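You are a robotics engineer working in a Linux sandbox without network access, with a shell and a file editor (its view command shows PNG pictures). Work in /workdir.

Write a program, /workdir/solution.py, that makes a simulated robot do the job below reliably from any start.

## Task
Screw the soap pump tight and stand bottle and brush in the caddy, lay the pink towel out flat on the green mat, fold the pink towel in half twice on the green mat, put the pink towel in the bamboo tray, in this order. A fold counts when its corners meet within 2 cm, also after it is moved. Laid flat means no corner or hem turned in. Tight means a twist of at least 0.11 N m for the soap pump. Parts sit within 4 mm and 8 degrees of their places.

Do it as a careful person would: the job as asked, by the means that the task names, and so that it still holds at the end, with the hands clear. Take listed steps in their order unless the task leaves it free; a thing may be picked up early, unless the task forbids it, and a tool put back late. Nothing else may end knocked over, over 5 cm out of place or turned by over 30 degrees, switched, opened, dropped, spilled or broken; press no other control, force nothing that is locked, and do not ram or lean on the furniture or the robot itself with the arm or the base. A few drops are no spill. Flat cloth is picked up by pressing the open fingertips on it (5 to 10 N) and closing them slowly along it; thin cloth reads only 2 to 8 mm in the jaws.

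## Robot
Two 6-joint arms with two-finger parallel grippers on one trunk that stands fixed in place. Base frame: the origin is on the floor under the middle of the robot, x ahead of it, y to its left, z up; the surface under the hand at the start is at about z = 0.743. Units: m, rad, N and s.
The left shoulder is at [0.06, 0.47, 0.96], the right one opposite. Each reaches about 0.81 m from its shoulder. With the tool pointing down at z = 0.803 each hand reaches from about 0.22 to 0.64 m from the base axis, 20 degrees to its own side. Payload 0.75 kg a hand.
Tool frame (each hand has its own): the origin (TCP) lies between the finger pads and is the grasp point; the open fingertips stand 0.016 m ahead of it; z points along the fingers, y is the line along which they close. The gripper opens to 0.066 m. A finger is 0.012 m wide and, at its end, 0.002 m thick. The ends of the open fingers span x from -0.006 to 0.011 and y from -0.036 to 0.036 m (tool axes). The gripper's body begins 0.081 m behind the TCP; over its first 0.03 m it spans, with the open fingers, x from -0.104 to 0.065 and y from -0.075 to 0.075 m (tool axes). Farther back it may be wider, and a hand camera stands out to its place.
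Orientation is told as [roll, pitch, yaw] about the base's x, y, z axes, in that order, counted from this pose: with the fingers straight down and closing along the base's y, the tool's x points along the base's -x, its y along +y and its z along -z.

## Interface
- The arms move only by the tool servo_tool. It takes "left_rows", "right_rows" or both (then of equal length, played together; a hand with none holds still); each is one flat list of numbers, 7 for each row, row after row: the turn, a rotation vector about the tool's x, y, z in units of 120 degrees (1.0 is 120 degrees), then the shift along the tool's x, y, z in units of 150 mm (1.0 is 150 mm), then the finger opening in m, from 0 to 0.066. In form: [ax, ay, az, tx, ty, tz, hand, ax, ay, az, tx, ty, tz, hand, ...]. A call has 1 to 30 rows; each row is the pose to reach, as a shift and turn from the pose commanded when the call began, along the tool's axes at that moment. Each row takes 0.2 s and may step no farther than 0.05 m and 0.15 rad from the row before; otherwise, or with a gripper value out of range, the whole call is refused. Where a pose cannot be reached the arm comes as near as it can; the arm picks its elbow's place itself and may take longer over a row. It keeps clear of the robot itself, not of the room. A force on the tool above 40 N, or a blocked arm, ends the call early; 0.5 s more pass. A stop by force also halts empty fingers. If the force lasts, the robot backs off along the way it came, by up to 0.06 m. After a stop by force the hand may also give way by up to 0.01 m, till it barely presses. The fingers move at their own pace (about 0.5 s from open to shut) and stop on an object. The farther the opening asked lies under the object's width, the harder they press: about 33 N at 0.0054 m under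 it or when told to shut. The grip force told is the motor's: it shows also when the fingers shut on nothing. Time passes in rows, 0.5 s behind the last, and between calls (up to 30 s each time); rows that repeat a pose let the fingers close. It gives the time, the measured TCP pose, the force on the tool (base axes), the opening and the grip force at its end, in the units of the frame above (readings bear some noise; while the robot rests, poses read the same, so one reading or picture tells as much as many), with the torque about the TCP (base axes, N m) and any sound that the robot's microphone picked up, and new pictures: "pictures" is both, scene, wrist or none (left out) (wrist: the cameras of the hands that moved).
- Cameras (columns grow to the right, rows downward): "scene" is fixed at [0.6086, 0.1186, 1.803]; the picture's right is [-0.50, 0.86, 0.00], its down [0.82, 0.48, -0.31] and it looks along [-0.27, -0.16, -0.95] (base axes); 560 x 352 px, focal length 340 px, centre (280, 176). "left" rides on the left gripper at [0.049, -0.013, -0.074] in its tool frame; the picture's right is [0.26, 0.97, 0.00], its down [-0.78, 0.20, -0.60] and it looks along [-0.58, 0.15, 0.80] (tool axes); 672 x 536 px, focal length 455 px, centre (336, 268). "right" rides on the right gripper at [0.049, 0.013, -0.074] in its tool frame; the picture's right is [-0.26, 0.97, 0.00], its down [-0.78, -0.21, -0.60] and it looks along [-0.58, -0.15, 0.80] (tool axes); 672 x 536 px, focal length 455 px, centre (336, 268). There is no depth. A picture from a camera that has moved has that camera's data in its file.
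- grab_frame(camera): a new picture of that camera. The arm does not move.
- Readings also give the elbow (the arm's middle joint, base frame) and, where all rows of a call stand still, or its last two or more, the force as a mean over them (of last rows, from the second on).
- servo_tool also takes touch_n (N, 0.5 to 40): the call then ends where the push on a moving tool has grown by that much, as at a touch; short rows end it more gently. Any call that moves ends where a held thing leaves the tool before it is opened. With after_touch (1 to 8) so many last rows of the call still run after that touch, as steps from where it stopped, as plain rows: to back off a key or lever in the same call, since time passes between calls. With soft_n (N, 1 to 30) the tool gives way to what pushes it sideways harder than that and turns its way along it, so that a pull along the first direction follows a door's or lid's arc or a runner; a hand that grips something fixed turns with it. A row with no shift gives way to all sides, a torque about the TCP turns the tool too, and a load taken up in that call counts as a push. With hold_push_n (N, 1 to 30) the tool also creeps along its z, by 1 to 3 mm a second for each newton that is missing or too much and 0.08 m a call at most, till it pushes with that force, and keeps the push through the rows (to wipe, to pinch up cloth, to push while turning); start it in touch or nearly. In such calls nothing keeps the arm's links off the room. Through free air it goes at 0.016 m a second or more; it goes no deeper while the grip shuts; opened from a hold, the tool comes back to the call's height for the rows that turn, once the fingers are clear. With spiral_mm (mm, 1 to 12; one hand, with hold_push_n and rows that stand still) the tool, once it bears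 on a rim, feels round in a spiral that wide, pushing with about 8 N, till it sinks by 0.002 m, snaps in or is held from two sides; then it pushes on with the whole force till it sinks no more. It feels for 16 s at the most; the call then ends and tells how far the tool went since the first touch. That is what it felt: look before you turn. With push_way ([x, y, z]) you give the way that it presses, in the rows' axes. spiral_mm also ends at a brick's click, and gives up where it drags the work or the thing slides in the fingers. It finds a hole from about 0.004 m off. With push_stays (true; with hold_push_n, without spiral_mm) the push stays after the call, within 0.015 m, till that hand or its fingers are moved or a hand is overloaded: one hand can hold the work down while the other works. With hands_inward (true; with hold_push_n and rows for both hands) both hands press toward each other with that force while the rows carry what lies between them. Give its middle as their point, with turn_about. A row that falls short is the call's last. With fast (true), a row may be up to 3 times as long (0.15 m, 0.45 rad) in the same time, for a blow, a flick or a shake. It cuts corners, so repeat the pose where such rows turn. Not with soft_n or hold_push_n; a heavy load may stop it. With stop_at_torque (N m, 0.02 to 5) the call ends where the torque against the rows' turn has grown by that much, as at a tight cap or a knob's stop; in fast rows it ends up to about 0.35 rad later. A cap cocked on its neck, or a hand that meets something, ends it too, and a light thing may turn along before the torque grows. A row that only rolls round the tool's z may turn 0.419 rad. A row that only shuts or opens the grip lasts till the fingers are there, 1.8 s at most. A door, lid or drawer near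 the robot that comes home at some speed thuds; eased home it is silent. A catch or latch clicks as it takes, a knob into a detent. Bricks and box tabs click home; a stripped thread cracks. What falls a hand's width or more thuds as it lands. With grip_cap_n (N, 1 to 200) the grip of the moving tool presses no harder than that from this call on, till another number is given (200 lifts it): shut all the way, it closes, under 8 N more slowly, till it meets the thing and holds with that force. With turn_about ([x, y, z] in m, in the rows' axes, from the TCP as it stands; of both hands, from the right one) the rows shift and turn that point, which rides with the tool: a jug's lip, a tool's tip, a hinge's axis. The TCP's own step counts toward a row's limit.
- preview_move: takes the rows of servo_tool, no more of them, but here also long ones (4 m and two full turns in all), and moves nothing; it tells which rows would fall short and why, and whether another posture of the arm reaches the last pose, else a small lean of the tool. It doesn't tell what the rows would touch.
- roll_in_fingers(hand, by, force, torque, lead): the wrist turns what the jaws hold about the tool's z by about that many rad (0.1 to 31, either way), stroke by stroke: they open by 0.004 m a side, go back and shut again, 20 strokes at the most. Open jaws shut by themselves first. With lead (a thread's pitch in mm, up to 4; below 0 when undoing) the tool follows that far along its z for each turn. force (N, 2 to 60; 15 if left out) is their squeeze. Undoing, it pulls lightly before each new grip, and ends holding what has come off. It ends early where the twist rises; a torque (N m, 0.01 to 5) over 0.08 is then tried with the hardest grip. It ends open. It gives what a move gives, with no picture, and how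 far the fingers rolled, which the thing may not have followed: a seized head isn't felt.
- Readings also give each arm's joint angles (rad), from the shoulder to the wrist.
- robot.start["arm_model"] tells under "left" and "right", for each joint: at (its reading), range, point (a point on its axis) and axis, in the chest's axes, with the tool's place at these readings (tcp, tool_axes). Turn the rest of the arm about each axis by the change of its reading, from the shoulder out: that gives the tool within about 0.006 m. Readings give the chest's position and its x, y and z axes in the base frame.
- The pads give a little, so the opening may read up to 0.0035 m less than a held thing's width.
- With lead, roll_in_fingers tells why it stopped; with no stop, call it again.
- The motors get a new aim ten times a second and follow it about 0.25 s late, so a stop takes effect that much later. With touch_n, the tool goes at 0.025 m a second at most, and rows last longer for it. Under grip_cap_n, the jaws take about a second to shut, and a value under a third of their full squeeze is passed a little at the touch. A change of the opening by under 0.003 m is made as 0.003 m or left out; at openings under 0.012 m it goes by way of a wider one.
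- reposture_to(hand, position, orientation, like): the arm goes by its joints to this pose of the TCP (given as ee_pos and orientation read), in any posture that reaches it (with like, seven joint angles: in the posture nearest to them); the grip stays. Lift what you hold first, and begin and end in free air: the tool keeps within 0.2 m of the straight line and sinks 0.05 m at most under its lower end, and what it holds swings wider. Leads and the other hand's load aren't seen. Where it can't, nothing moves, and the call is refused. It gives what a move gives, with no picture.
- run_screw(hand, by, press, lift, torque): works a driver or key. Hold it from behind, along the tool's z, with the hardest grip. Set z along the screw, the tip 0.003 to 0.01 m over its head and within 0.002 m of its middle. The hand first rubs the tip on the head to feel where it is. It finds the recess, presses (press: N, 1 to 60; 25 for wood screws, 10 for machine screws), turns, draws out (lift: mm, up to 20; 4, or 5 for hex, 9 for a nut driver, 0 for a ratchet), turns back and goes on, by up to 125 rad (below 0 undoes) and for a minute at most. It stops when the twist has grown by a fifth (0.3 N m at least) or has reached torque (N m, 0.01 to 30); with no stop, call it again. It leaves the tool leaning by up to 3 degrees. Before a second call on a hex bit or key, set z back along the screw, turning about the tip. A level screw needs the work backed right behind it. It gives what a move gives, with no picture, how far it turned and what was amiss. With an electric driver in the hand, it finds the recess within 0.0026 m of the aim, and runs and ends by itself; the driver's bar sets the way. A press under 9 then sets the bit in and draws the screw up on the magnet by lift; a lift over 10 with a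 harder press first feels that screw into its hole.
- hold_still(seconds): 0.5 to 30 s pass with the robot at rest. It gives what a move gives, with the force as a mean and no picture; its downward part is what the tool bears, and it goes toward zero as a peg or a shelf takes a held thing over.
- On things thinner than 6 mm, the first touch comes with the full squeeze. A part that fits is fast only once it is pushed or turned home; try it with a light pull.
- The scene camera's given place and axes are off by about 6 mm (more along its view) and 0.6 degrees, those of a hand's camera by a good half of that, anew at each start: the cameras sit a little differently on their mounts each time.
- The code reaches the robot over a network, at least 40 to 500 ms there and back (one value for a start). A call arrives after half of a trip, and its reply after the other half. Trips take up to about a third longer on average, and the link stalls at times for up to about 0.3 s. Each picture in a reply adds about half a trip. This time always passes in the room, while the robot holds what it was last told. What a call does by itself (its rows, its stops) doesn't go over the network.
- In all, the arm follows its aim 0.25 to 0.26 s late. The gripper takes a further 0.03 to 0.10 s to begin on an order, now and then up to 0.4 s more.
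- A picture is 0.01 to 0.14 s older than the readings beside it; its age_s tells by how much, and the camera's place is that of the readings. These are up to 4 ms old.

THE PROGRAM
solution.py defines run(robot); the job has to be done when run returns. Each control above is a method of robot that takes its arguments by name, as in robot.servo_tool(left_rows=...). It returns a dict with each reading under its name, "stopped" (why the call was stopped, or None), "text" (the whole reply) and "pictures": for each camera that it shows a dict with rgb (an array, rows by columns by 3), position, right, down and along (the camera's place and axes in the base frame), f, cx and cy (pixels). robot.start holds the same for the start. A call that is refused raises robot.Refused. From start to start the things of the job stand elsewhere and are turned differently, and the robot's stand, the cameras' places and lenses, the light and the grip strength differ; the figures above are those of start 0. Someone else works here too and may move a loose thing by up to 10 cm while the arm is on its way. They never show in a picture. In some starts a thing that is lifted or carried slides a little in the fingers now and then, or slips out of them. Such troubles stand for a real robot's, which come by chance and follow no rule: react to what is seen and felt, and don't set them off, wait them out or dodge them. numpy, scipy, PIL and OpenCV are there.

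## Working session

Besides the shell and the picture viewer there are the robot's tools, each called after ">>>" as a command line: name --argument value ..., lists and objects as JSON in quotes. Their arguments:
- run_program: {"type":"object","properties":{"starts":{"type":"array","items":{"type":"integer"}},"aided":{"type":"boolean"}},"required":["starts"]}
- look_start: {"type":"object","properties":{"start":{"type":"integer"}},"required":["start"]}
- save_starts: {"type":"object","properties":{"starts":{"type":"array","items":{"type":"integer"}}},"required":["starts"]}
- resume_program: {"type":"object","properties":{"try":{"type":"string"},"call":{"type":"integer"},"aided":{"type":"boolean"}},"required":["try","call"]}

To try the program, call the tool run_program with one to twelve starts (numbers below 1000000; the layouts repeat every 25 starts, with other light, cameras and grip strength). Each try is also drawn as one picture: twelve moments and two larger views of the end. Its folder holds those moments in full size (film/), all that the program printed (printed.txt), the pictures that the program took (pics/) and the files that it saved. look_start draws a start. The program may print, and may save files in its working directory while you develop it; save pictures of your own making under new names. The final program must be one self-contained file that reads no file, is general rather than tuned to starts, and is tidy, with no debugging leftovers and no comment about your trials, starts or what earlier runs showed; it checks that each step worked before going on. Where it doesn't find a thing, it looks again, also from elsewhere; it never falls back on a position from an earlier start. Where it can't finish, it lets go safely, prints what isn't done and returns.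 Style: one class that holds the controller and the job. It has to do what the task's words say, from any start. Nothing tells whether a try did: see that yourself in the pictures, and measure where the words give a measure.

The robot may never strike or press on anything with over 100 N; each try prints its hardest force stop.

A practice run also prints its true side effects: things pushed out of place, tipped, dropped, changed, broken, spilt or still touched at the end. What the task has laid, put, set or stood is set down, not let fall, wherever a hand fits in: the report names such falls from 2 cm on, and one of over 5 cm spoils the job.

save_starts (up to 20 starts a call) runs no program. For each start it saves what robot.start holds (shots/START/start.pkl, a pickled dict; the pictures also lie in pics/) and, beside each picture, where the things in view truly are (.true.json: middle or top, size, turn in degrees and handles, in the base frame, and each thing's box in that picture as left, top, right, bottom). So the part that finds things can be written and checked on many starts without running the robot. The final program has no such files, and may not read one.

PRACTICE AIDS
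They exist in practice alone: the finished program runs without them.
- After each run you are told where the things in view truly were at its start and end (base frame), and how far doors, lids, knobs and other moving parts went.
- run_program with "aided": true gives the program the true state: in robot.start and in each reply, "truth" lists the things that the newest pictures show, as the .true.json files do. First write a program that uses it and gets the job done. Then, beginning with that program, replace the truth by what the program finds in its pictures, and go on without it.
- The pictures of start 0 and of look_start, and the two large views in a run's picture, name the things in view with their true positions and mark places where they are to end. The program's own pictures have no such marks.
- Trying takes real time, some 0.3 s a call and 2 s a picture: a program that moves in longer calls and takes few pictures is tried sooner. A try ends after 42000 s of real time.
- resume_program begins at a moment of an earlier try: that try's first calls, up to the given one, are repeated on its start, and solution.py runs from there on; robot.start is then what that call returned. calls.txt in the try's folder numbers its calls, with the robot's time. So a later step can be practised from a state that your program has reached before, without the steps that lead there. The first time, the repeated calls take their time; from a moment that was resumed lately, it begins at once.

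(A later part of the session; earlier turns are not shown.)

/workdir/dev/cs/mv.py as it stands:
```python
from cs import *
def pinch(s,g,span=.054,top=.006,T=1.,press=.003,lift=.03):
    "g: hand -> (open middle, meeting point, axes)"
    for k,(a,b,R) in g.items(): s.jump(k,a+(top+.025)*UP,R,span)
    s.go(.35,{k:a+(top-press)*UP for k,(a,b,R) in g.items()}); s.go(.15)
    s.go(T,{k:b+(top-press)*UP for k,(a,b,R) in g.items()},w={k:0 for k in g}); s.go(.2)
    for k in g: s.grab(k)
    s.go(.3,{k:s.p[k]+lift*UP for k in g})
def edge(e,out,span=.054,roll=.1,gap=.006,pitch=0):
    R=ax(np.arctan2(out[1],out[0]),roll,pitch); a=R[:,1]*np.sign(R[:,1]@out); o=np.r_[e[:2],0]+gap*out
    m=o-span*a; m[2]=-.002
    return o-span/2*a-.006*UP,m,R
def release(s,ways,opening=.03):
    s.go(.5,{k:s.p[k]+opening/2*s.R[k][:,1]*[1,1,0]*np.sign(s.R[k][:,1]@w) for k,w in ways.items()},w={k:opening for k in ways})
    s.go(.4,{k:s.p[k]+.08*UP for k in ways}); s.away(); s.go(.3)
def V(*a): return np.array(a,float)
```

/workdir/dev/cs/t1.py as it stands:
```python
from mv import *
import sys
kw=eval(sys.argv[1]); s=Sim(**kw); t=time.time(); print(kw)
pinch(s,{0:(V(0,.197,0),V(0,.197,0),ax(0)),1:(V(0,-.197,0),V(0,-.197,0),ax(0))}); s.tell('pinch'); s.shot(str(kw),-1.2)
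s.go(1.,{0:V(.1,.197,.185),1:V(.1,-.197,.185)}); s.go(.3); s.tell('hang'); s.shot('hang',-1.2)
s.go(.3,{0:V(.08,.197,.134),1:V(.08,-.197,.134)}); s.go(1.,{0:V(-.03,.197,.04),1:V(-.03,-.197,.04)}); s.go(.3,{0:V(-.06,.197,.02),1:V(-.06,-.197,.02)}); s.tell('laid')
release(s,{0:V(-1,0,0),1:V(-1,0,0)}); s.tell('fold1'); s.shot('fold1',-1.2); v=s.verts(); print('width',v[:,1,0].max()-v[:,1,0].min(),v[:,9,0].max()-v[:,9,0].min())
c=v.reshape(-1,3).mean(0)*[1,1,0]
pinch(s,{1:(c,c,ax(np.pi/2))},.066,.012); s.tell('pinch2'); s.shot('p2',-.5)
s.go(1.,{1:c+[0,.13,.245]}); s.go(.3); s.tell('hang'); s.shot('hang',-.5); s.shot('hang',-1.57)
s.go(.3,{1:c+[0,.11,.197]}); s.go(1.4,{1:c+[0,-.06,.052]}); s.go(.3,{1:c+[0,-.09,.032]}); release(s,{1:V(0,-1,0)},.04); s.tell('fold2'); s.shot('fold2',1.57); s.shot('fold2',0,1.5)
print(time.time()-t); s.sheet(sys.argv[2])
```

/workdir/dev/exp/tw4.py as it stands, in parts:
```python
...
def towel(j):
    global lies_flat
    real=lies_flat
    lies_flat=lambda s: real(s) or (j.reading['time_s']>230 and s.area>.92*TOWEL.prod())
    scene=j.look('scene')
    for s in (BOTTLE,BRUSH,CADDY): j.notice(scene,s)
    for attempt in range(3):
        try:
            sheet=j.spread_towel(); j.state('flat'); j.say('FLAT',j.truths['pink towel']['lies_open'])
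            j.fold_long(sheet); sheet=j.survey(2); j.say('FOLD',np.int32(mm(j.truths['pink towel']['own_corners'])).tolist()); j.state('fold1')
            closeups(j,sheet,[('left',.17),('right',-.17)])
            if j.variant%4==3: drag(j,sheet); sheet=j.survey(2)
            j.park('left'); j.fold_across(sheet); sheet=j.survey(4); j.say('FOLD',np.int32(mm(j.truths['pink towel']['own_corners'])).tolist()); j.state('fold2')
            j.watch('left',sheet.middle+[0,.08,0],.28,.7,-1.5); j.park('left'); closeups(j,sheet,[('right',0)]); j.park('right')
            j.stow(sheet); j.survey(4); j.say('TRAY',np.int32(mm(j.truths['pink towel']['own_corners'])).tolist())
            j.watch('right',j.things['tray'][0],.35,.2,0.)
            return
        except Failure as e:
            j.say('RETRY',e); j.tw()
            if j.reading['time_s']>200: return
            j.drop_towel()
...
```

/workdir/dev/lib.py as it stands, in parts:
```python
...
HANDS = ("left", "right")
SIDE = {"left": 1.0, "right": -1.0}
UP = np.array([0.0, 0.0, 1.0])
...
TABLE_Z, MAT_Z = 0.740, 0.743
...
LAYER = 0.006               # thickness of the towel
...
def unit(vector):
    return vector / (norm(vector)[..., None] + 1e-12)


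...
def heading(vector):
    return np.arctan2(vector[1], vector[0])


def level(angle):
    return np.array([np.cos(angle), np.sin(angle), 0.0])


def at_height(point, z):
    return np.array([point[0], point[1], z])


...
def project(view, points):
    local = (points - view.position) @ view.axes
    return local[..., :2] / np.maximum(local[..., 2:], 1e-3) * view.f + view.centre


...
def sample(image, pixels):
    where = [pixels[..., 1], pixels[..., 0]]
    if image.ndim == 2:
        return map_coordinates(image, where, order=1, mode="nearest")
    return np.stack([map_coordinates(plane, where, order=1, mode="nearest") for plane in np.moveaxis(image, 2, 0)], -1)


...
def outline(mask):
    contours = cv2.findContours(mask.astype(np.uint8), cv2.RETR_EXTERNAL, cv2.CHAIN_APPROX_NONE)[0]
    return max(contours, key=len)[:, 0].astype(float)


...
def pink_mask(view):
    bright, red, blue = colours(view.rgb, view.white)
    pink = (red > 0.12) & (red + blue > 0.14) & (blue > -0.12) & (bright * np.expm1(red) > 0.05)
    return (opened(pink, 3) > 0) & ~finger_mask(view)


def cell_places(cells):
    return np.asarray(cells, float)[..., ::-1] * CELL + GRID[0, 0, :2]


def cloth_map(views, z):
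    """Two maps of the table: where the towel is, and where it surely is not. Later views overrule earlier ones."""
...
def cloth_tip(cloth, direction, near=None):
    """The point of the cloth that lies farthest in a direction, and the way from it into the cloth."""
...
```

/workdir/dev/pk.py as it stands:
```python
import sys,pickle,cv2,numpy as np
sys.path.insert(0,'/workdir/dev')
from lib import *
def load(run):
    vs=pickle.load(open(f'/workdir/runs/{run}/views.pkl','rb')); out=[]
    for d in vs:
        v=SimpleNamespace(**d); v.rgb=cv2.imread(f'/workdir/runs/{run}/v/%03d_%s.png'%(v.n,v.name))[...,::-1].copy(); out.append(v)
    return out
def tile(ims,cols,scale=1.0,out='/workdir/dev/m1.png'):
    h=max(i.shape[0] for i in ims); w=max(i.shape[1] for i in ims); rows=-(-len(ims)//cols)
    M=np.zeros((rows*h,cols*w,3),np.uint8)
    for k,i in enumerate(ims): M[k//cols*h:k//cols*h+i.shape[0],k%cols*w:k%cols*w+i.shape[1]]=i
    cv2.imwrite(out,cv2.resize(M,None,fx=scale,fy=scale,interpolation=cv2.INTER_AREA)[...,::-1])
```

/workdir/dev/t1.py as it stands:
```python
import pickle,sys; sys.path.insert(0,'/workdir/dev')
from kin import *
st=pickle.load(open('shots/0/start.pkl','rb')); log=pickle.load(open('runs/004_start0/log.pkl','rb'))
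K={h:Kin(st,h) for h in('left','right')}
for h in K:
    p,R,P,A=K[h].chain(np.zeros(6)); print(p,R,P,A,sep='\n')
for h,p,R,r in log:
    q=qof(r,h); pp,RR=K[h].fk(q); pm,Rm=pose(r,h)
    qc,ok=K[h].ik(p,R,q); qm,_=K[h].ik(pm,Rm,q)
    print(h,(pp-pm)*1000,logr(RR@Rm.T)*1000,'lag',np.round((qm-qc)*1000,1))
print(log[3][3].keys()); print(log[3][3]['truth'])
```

View /workdir/dev/cs/m.png

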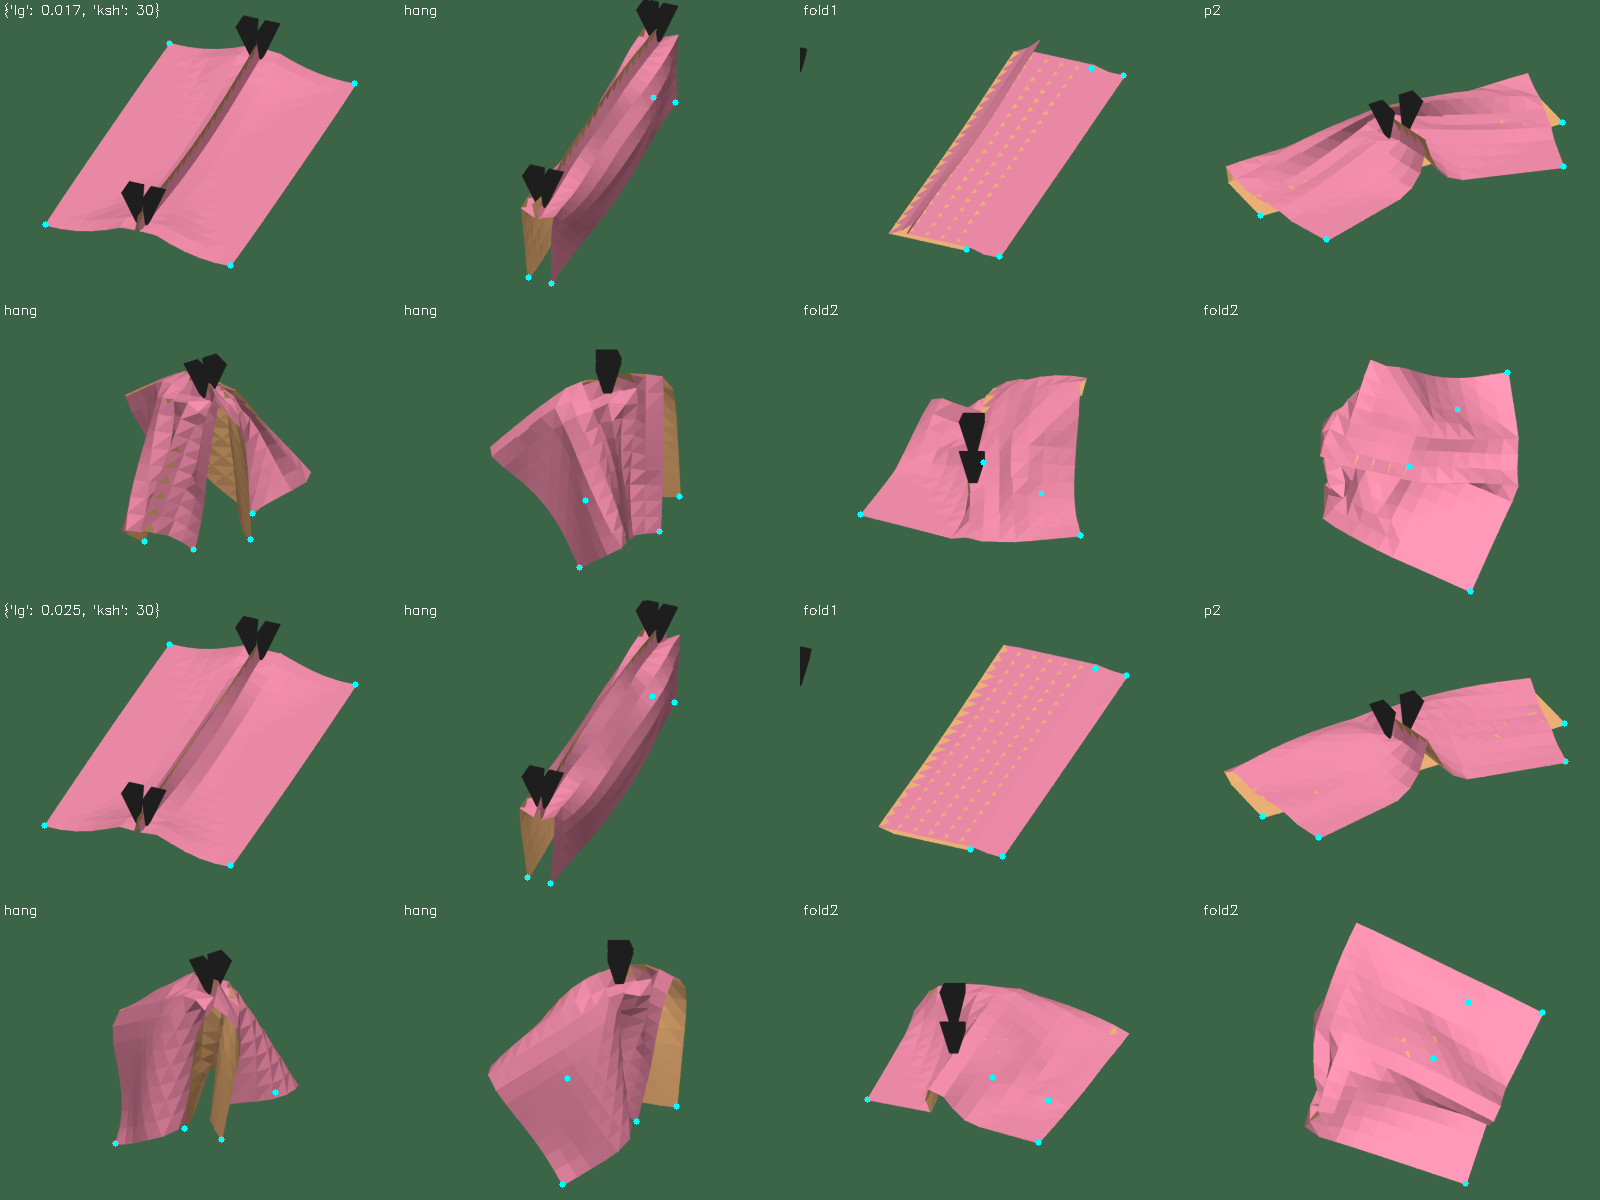

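```bash
cd /workdir/dev/cs && export OMP_NUM_THREADS=1; (python3 t1.py "dict(nx=23,ny=33,mass=.12,lg=.011,ksh=100,mu=.8,mumat=.5,ks=600)" a.png > a.txt 2>&1 &  python3 t1.py "dict(nx=23,ny=33,mass=.12,lg=.016,ksh=30,mu=.8,mumat=.5,ks=600)" b.png > b.txt 2>&1; wait); cat a.txt b.txt; python3 -c "
import cv2,numpy as np; cv2.imwrite('m.png',np.vstack([cv2.imread(f) for f in ('a.png','b.png')]))"
```

```text
{'nx': 23, 'ny': 33, 'mass': 0.12, 'lg': 0.011, 'ksh': 100, 'mu': 0.8, 'mumat': 0.5, 'ks': 600}
pinch [[-124, -215, 3], [123, -215, 3], [124, 215, 3], [-124, 215, 3]] top 38 w 16.5 16.5 spread 496
hang [[92, -215, 66], [120, -216, 69], [120, 215, 68], [87, 216, 68]] top 196 w 15.2 16.4 spread 433
laid [[37, -213, 3], [70, -215, 3], [69, 216, 3], [29, 217, 3]] top 36 w 15.1 16.1 spread 435
fold1 [[32, -213, 3], [54, -215, 3], [52, 216, 3], [24, 217, 3]] top 40 w 66.0 66.0 spread 433
width 0.13055351955099712 0.14428208858792663
pinch2 [[32, -213, 3], [65, -201, 3], [54, 208, 3], [24, 216, 3]] top 40 w 66.0 32.8 spread 429
hang [[-73, 44, 3], [19, 126, 47], [11, 126, 45], [-5, 201, 3]] top 245 w 66.0 0.0 spread 171
fold2 [[-71, 6, 3], [41, 46, 9], [56, 86, 3], [-74, 174, 3]] top 72 w 66.0 66.0 spread 172
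45.64613699913025
{'nx': 23, 'ny': 33, 'mass': 0.12, 'lg': 0.016, 'ksh': 30, 'mu': 0.8, 'mumat': 0.5, 'ks': 600}
pinch [[-124, -216, 3], [124, -216, 3], [124, 216, 3], [-124, 216, 3]] top 38 w 16.7 16.7 spread 498
hang [[89, -215, 68], [125, -215, 70], [126, 215, 70], [83, 216, 67]] top 197 w 15.7 16.3 spread 432
laid [[34, -216, 3], [69, -216, 3], [67, 216, 3], [11, 210, 3]] top 37 w 16.0 16.2 spread 433
fold1 [[34, -215, 3], [59, -216, 3], [54, 215, 3], [12, 211, 3]] top 31 w 66.0 66.0 spread 431
width 0.1340004957690156 0.15692169935954894
pinch2 [[37, -209, 3], [66, -197, 3], [55, 200, 3], [36, 204, 5]] top 51 w 66.0 28.7 spread 412
hang [[-46, 44, 3], [6, 92, 48], [15, 161, 48], [-6, 243, 3]] top 261 w 66.0 5.9 spread 204
fold2 [[-25, 22, 3], [-17, 46, 7], [101, 88, 3], [69, 115, 21]] top 68 w 66.0 66.0 spread 142
46.41040825843811
```

View /workdir/dev/cs/m.png

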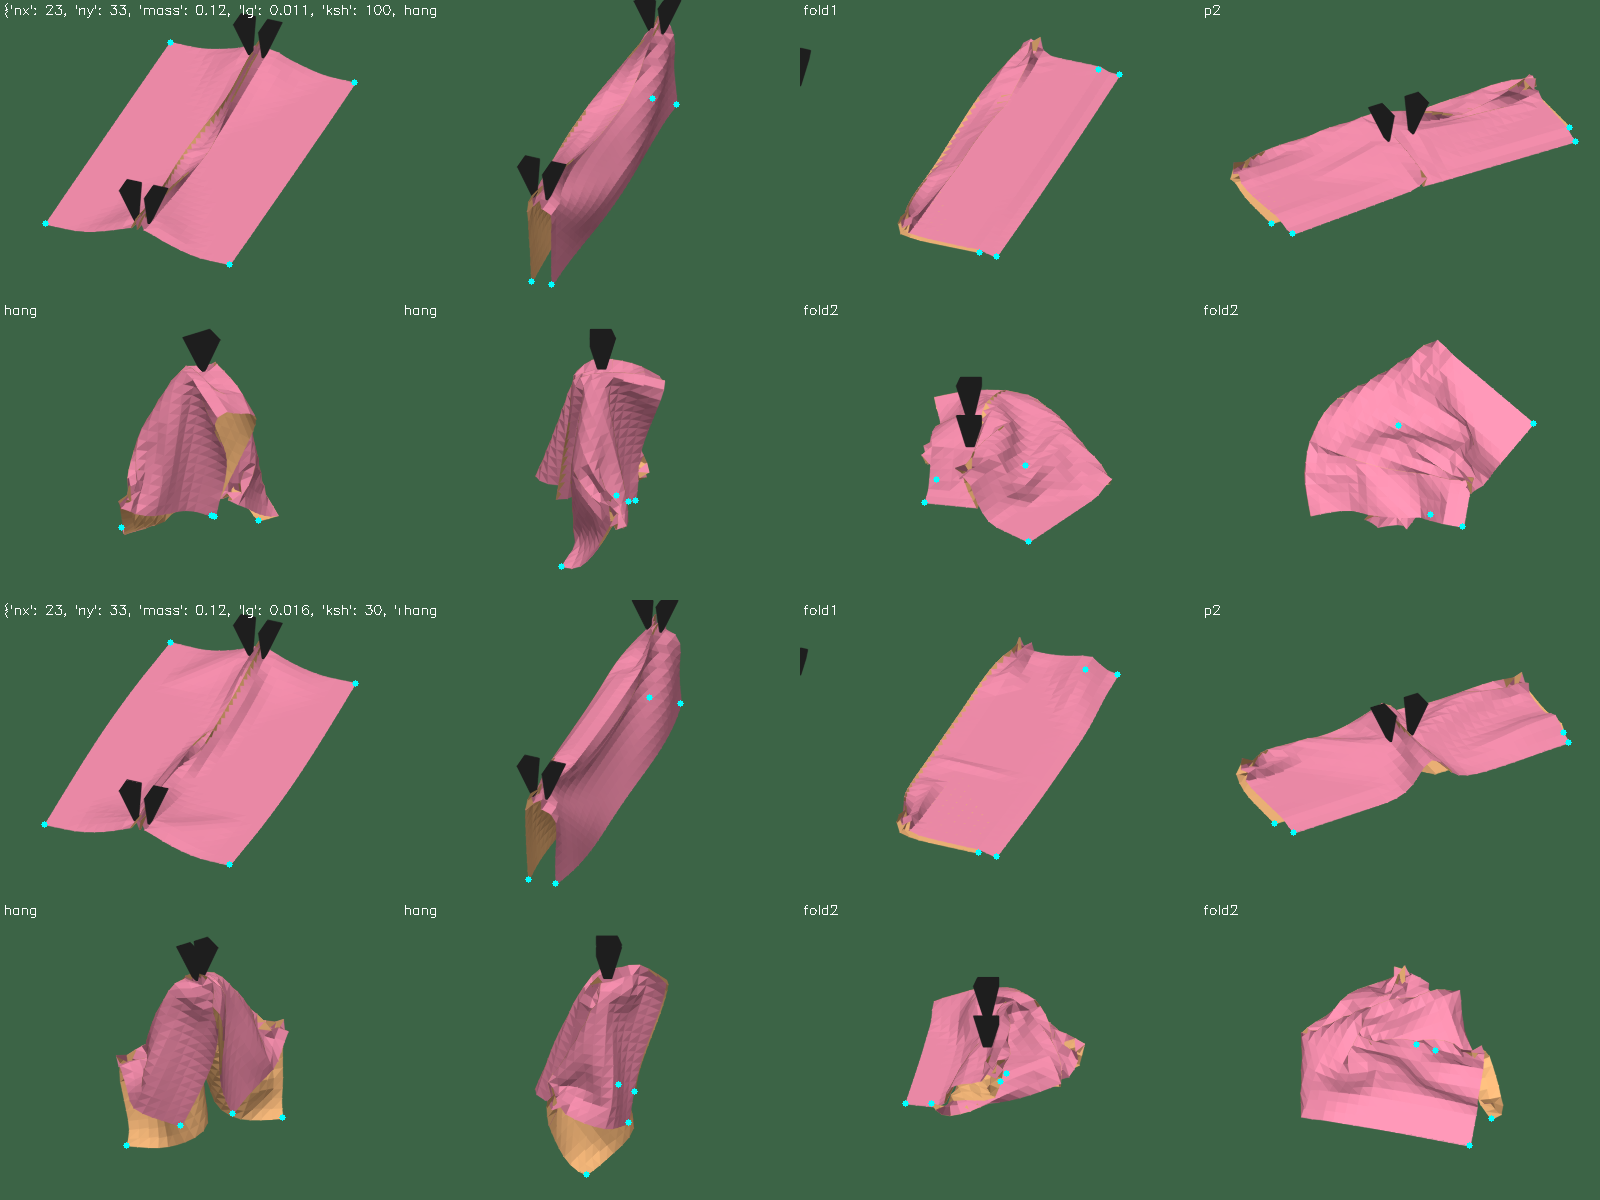

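```bash
cd /workdir; cd runs; python3 - <<'E'
import sys; sys.path.insert(0,"/workdir/dev")
from pk import *
ims=[]
for r in range(100,108):
    vs=load('017_start%d'%r); v=[v for v in vs if v.n>12 and v.name!='scene'][0]; im=v.rgb.copy()
    t=[t for t in vs[12].truth if t['name']=='pink towel'][0]
    for c in t['own_corners']: cv2.circle(im,tuple(np.int32(project(v,np.array(c))).tolist()),7,(0,255,255),2)
    cv2.putText(im,f'{r} t{v.t:.0f} {v.name}',(5,20),0,.7,(255,255,0),2); ims.append(im); print(r,t['own_corners'])
tile(ims,4,.7)
print([t for t in vs[12].truth if 'tray' in t['name'] or 'mat' in t['name']])
E
```

```text
100 [[0.627, -0.371, 0.743], [0.671, -0.278, 0.743], [0.59, -0.146, 0.743], [0.65, -0.344, 0.805]]
101 [[0.662, -0.347, 0.743], [0.741, -0.283, 0.743], [0.706, -0.124, 0.743], [0.702, -0.325, 0.813]]
102 [[0.632, -0.345, 0.743], [0.689, -0.262, 0.743], [0.626, -0.123, 0.743], [0.663, -0.326, 0.806]]
103 [[0.685, -0.366, 0.743], [0.707, -0.257, 0.743], [0.628, -0.142, 0.743], [0.687, -0.354, 0.796]]
104 [[0.618, -0.348, 0.742], [0.701, -0.291, 0.743], [0.667, -0.14, 0.743], [0.673, -0.276, 0.807]]
105 [[0.628, -0.329, 0.743], [0.698, -0.251, 0.743], [0.63, -0.104, 0.744], [0.694, -0.275, 0.799]]
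106 [[0.577, -0.397, 0.743], [0.674, -0.341, 0.743], [0.676, -0.194, 0.743], [0.582, -0.399, 0.8]]
107 [[0.607, -0.316, 0.743], [0.688, -0.258, 0.743], [0.65, -0.104, 0.743], [0.645, -0.299, 0.805]]
[{'name': 'green mat', 'top': [0.38, 0.045, 0.743], 'size': [0.52, 0.37], 'yaw': -90.0}, {'name': 'towel tray', 'top': [0.37, -0.345, 0.746], 'size': [0.196, 0.276], 'yaw': -90.0}, {'name': 'bamboo tray', 'centre': [0.37, -0.345, 0.751], 'size': [0.21, 0.29, 0.022], 'yaw': -90.0, 'tilt': 0, 'foot_top_z': [0.74, 0.762]}]
```

View /workdir/dev/m1.png

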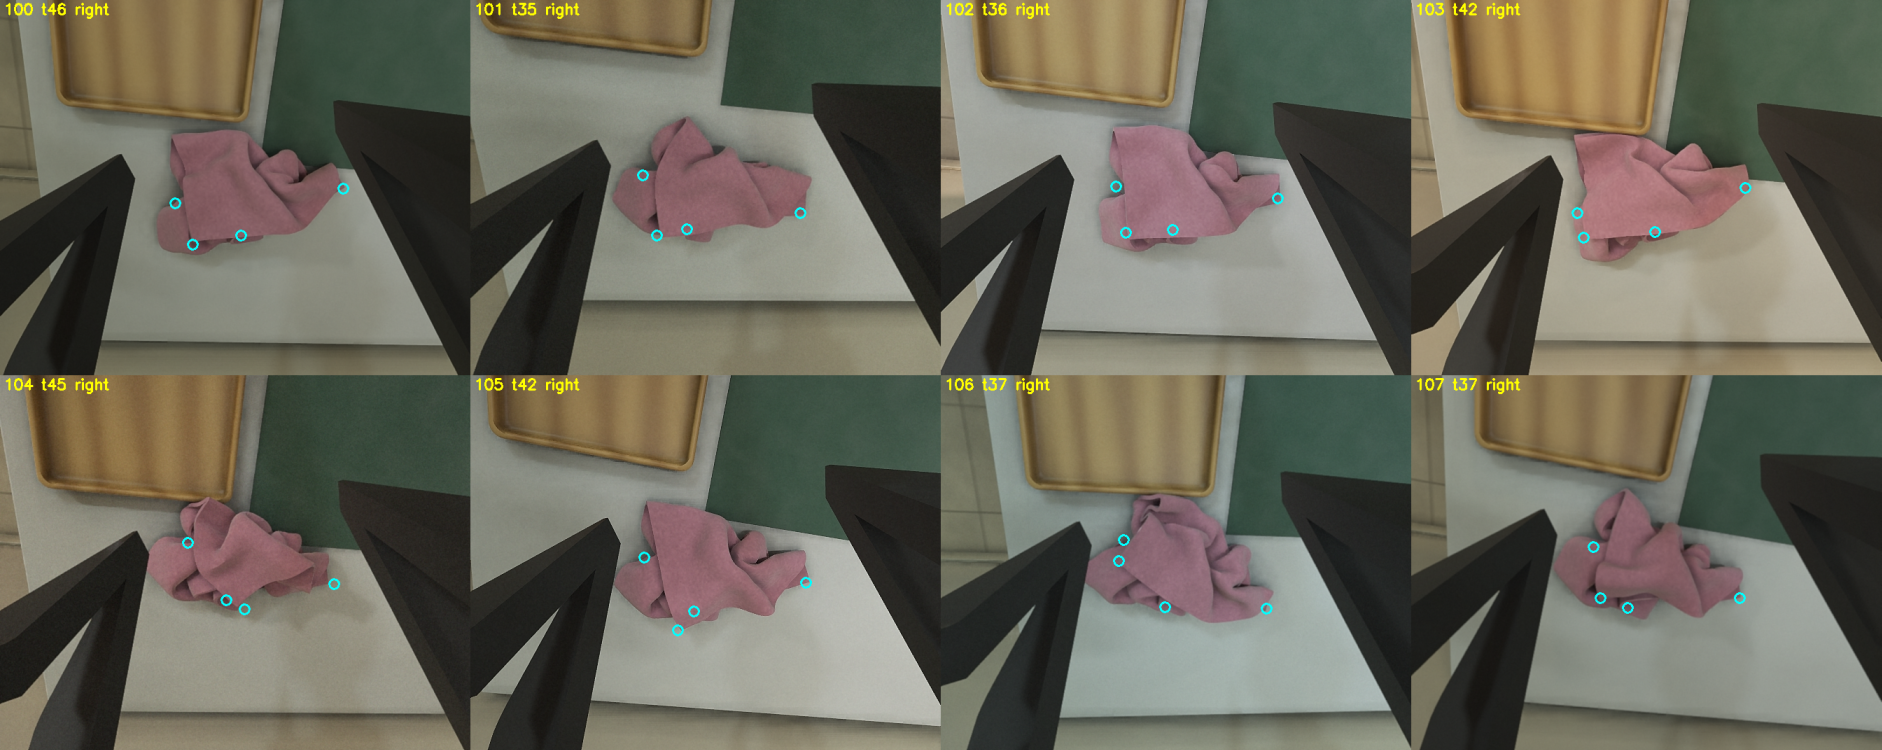

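```bash
cd /workdir/dev; cat > /tmp/f.py <<'E'
import sys,re; sys.path.insert(0,"/workdir/dev")
from pk import *
def edge_strength(view, start, direction, z):
    """How clearly an edge runs across the cloth from a point, about in a direction."""
    image = np.log(cv2.GaussianBlur(view.rgb.sum(2, dtype=np.float32), (0, 0), 0.6) + 10)
    inside = cv2.erode(pink_mask(view).astype(np.uint8), np.ones((5, 5), np.uint8)).astype(np.float32)
    best = 0.0
    for angle in heading(direction) + np.radians(np.arange(-14, 15, 2)):
        pixels = project(view, at_height(start, z) + np.arange(0.015, 0.1, 0.002)[:, None, None] * level(angle)
                         + np.arange(-0.016, 0.0161, 0.002)[:, None] * level(angle + np.pi / 2))
        weight = sample(inside, pixels).min(1)
        steps = np.diff(sample(image, pixels), axis=1).T @ weight / (weight.sum() + 3)
        best = max(best, np.ptp(steps))
    return best
def top_flap(view, middle):
    cloth = cloth_map([view], MAT_Z + LAYER)[0]
    tips = {hand: cloth_tip(cloth, level(np.pi - 0.35 * SIDE[hand]), middle + [0, 0.1 * SIDE[hand], 0])[0] for hand in HANDS}
    rim = np.c_[cell_places(outline(cloth)), np.zeros(len(outline(cloth)))]
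    span = tips["left"] - tips["right"]
    share, depth = (rim - tips["right"]) @ span / (span @ span), (rim - tips["right"]) @ np.cross(unit(span), UP)
    between = (share > 0.2) & (share < 0.8) & (depth < 0.11)
    notch = rim[between][np.argmax(depth[between])]
    return {h:edge_strength(view, notch, notch - tips[h], MAT_Z + LAYER) for h in HANDS},tips,notch
ims=[]
for r in range(100,108):
    vs=load('017_start%d'%r); L=open('/workdir/runs/017_start%d/log.txt'%r).read().split('\n')
    for i,l in enumerate(L):
        if 'flap' in l and 'TOWEL' in L[i-1]:
            t=float(L[i-1][1:].split(']')[0]); v=[v for v in vs if abs(v.t-t)<.06 and v.name=='scene'][0]
            res=[re.search(r'\]\] ([\d.]+)',k).group(1) for k in L[i:] if 'TOWEL' in k][1]
            try: s,tips,n=top_flap(v,np.array([.3,v.mat[1]-.04,0]))
            except Exception as e: print(r,t,'ERR',e,res); s=None
            im=cv2.resize(v.rgb,None,fx=2,fy=2,interpolation=cv2.INTER_CUBIC)
            if s:
                print(r,t,{h:round(float(x),3) for h,x in s.items()},'->',max(s,key=s.get),res)
                for p in (*tips.values(),n): cv2.circle(im,tuple(np.int32(2*project(v,at_height(p,.749))+.5).tolist()),3,(0,255,255),1)
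            c=np.int32(2*project(v,np.array([.38,-.04,.75]))); im=im[max(c[1]-150,0):c[1]+150,c[0]-160:c[0]+160].copy(); cv2.putText(im,f'{r} {t} {res}',(5,20),0,.6,(255,255,0),2); ims.append(im)
tile(ims,6,1.)
E
python3 /tmp/f.py
```

```text
100 127.5 {'left': 0.01, 'right': 0.04} -> right 0.42
100 317.3 {'left': 0.01, 'right': 0.036} -> right 0.5
100 451.6 {'left': 0.012, 'right': 0.039} -> right 0.44
100 575.0 {'left': 0.025, 'right': 0.006} -> left 0.93
101 149.8 {'left': 0.076, 'right': 0.009} -> left 0.85
102 209.3 {'left': 0.049, 'right': 0.009} -> left 0.94
103 177.0 {'left': 0.023, 'right': 0.016} -> left 0.79
104 122.0 {'left': 0.031, 'right': 0.008} -> left 0.23
104 317.0 {'left': 0.03, 'right': 0.05} -> right 0.45
104 458.6 {'left': 0.023, 'right': 0.048} -> right 0.39
104 659.7 {'left': 0.021, 'right': 0.041} -> right 0.47
104 787.9 {'left': 0.02, 'right': 0.052} -> right 0.48
104 937.2 ERR the towel's corner is not in view 0.92
105 122.3 {'left': 0.011, 'right': 0.052} -> right 0.44
105 236.8 {'left': 0.014, 'right': 0.05} -> right 0.41
105 358.5 {'left': 0.027, 'right': 0.018} -> left 0.93
106 119.8 {'left': 0.048, 'right': 0.012} -> left 0.88
107 107.9 {'left': 0.009, 'right': 0.038} -> right 0.46
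107 238.9 {'left': 0.02, 'right': 0.041} -> right 0.43
107 370.7 ERR the towel's corner is not in view 0.75
```

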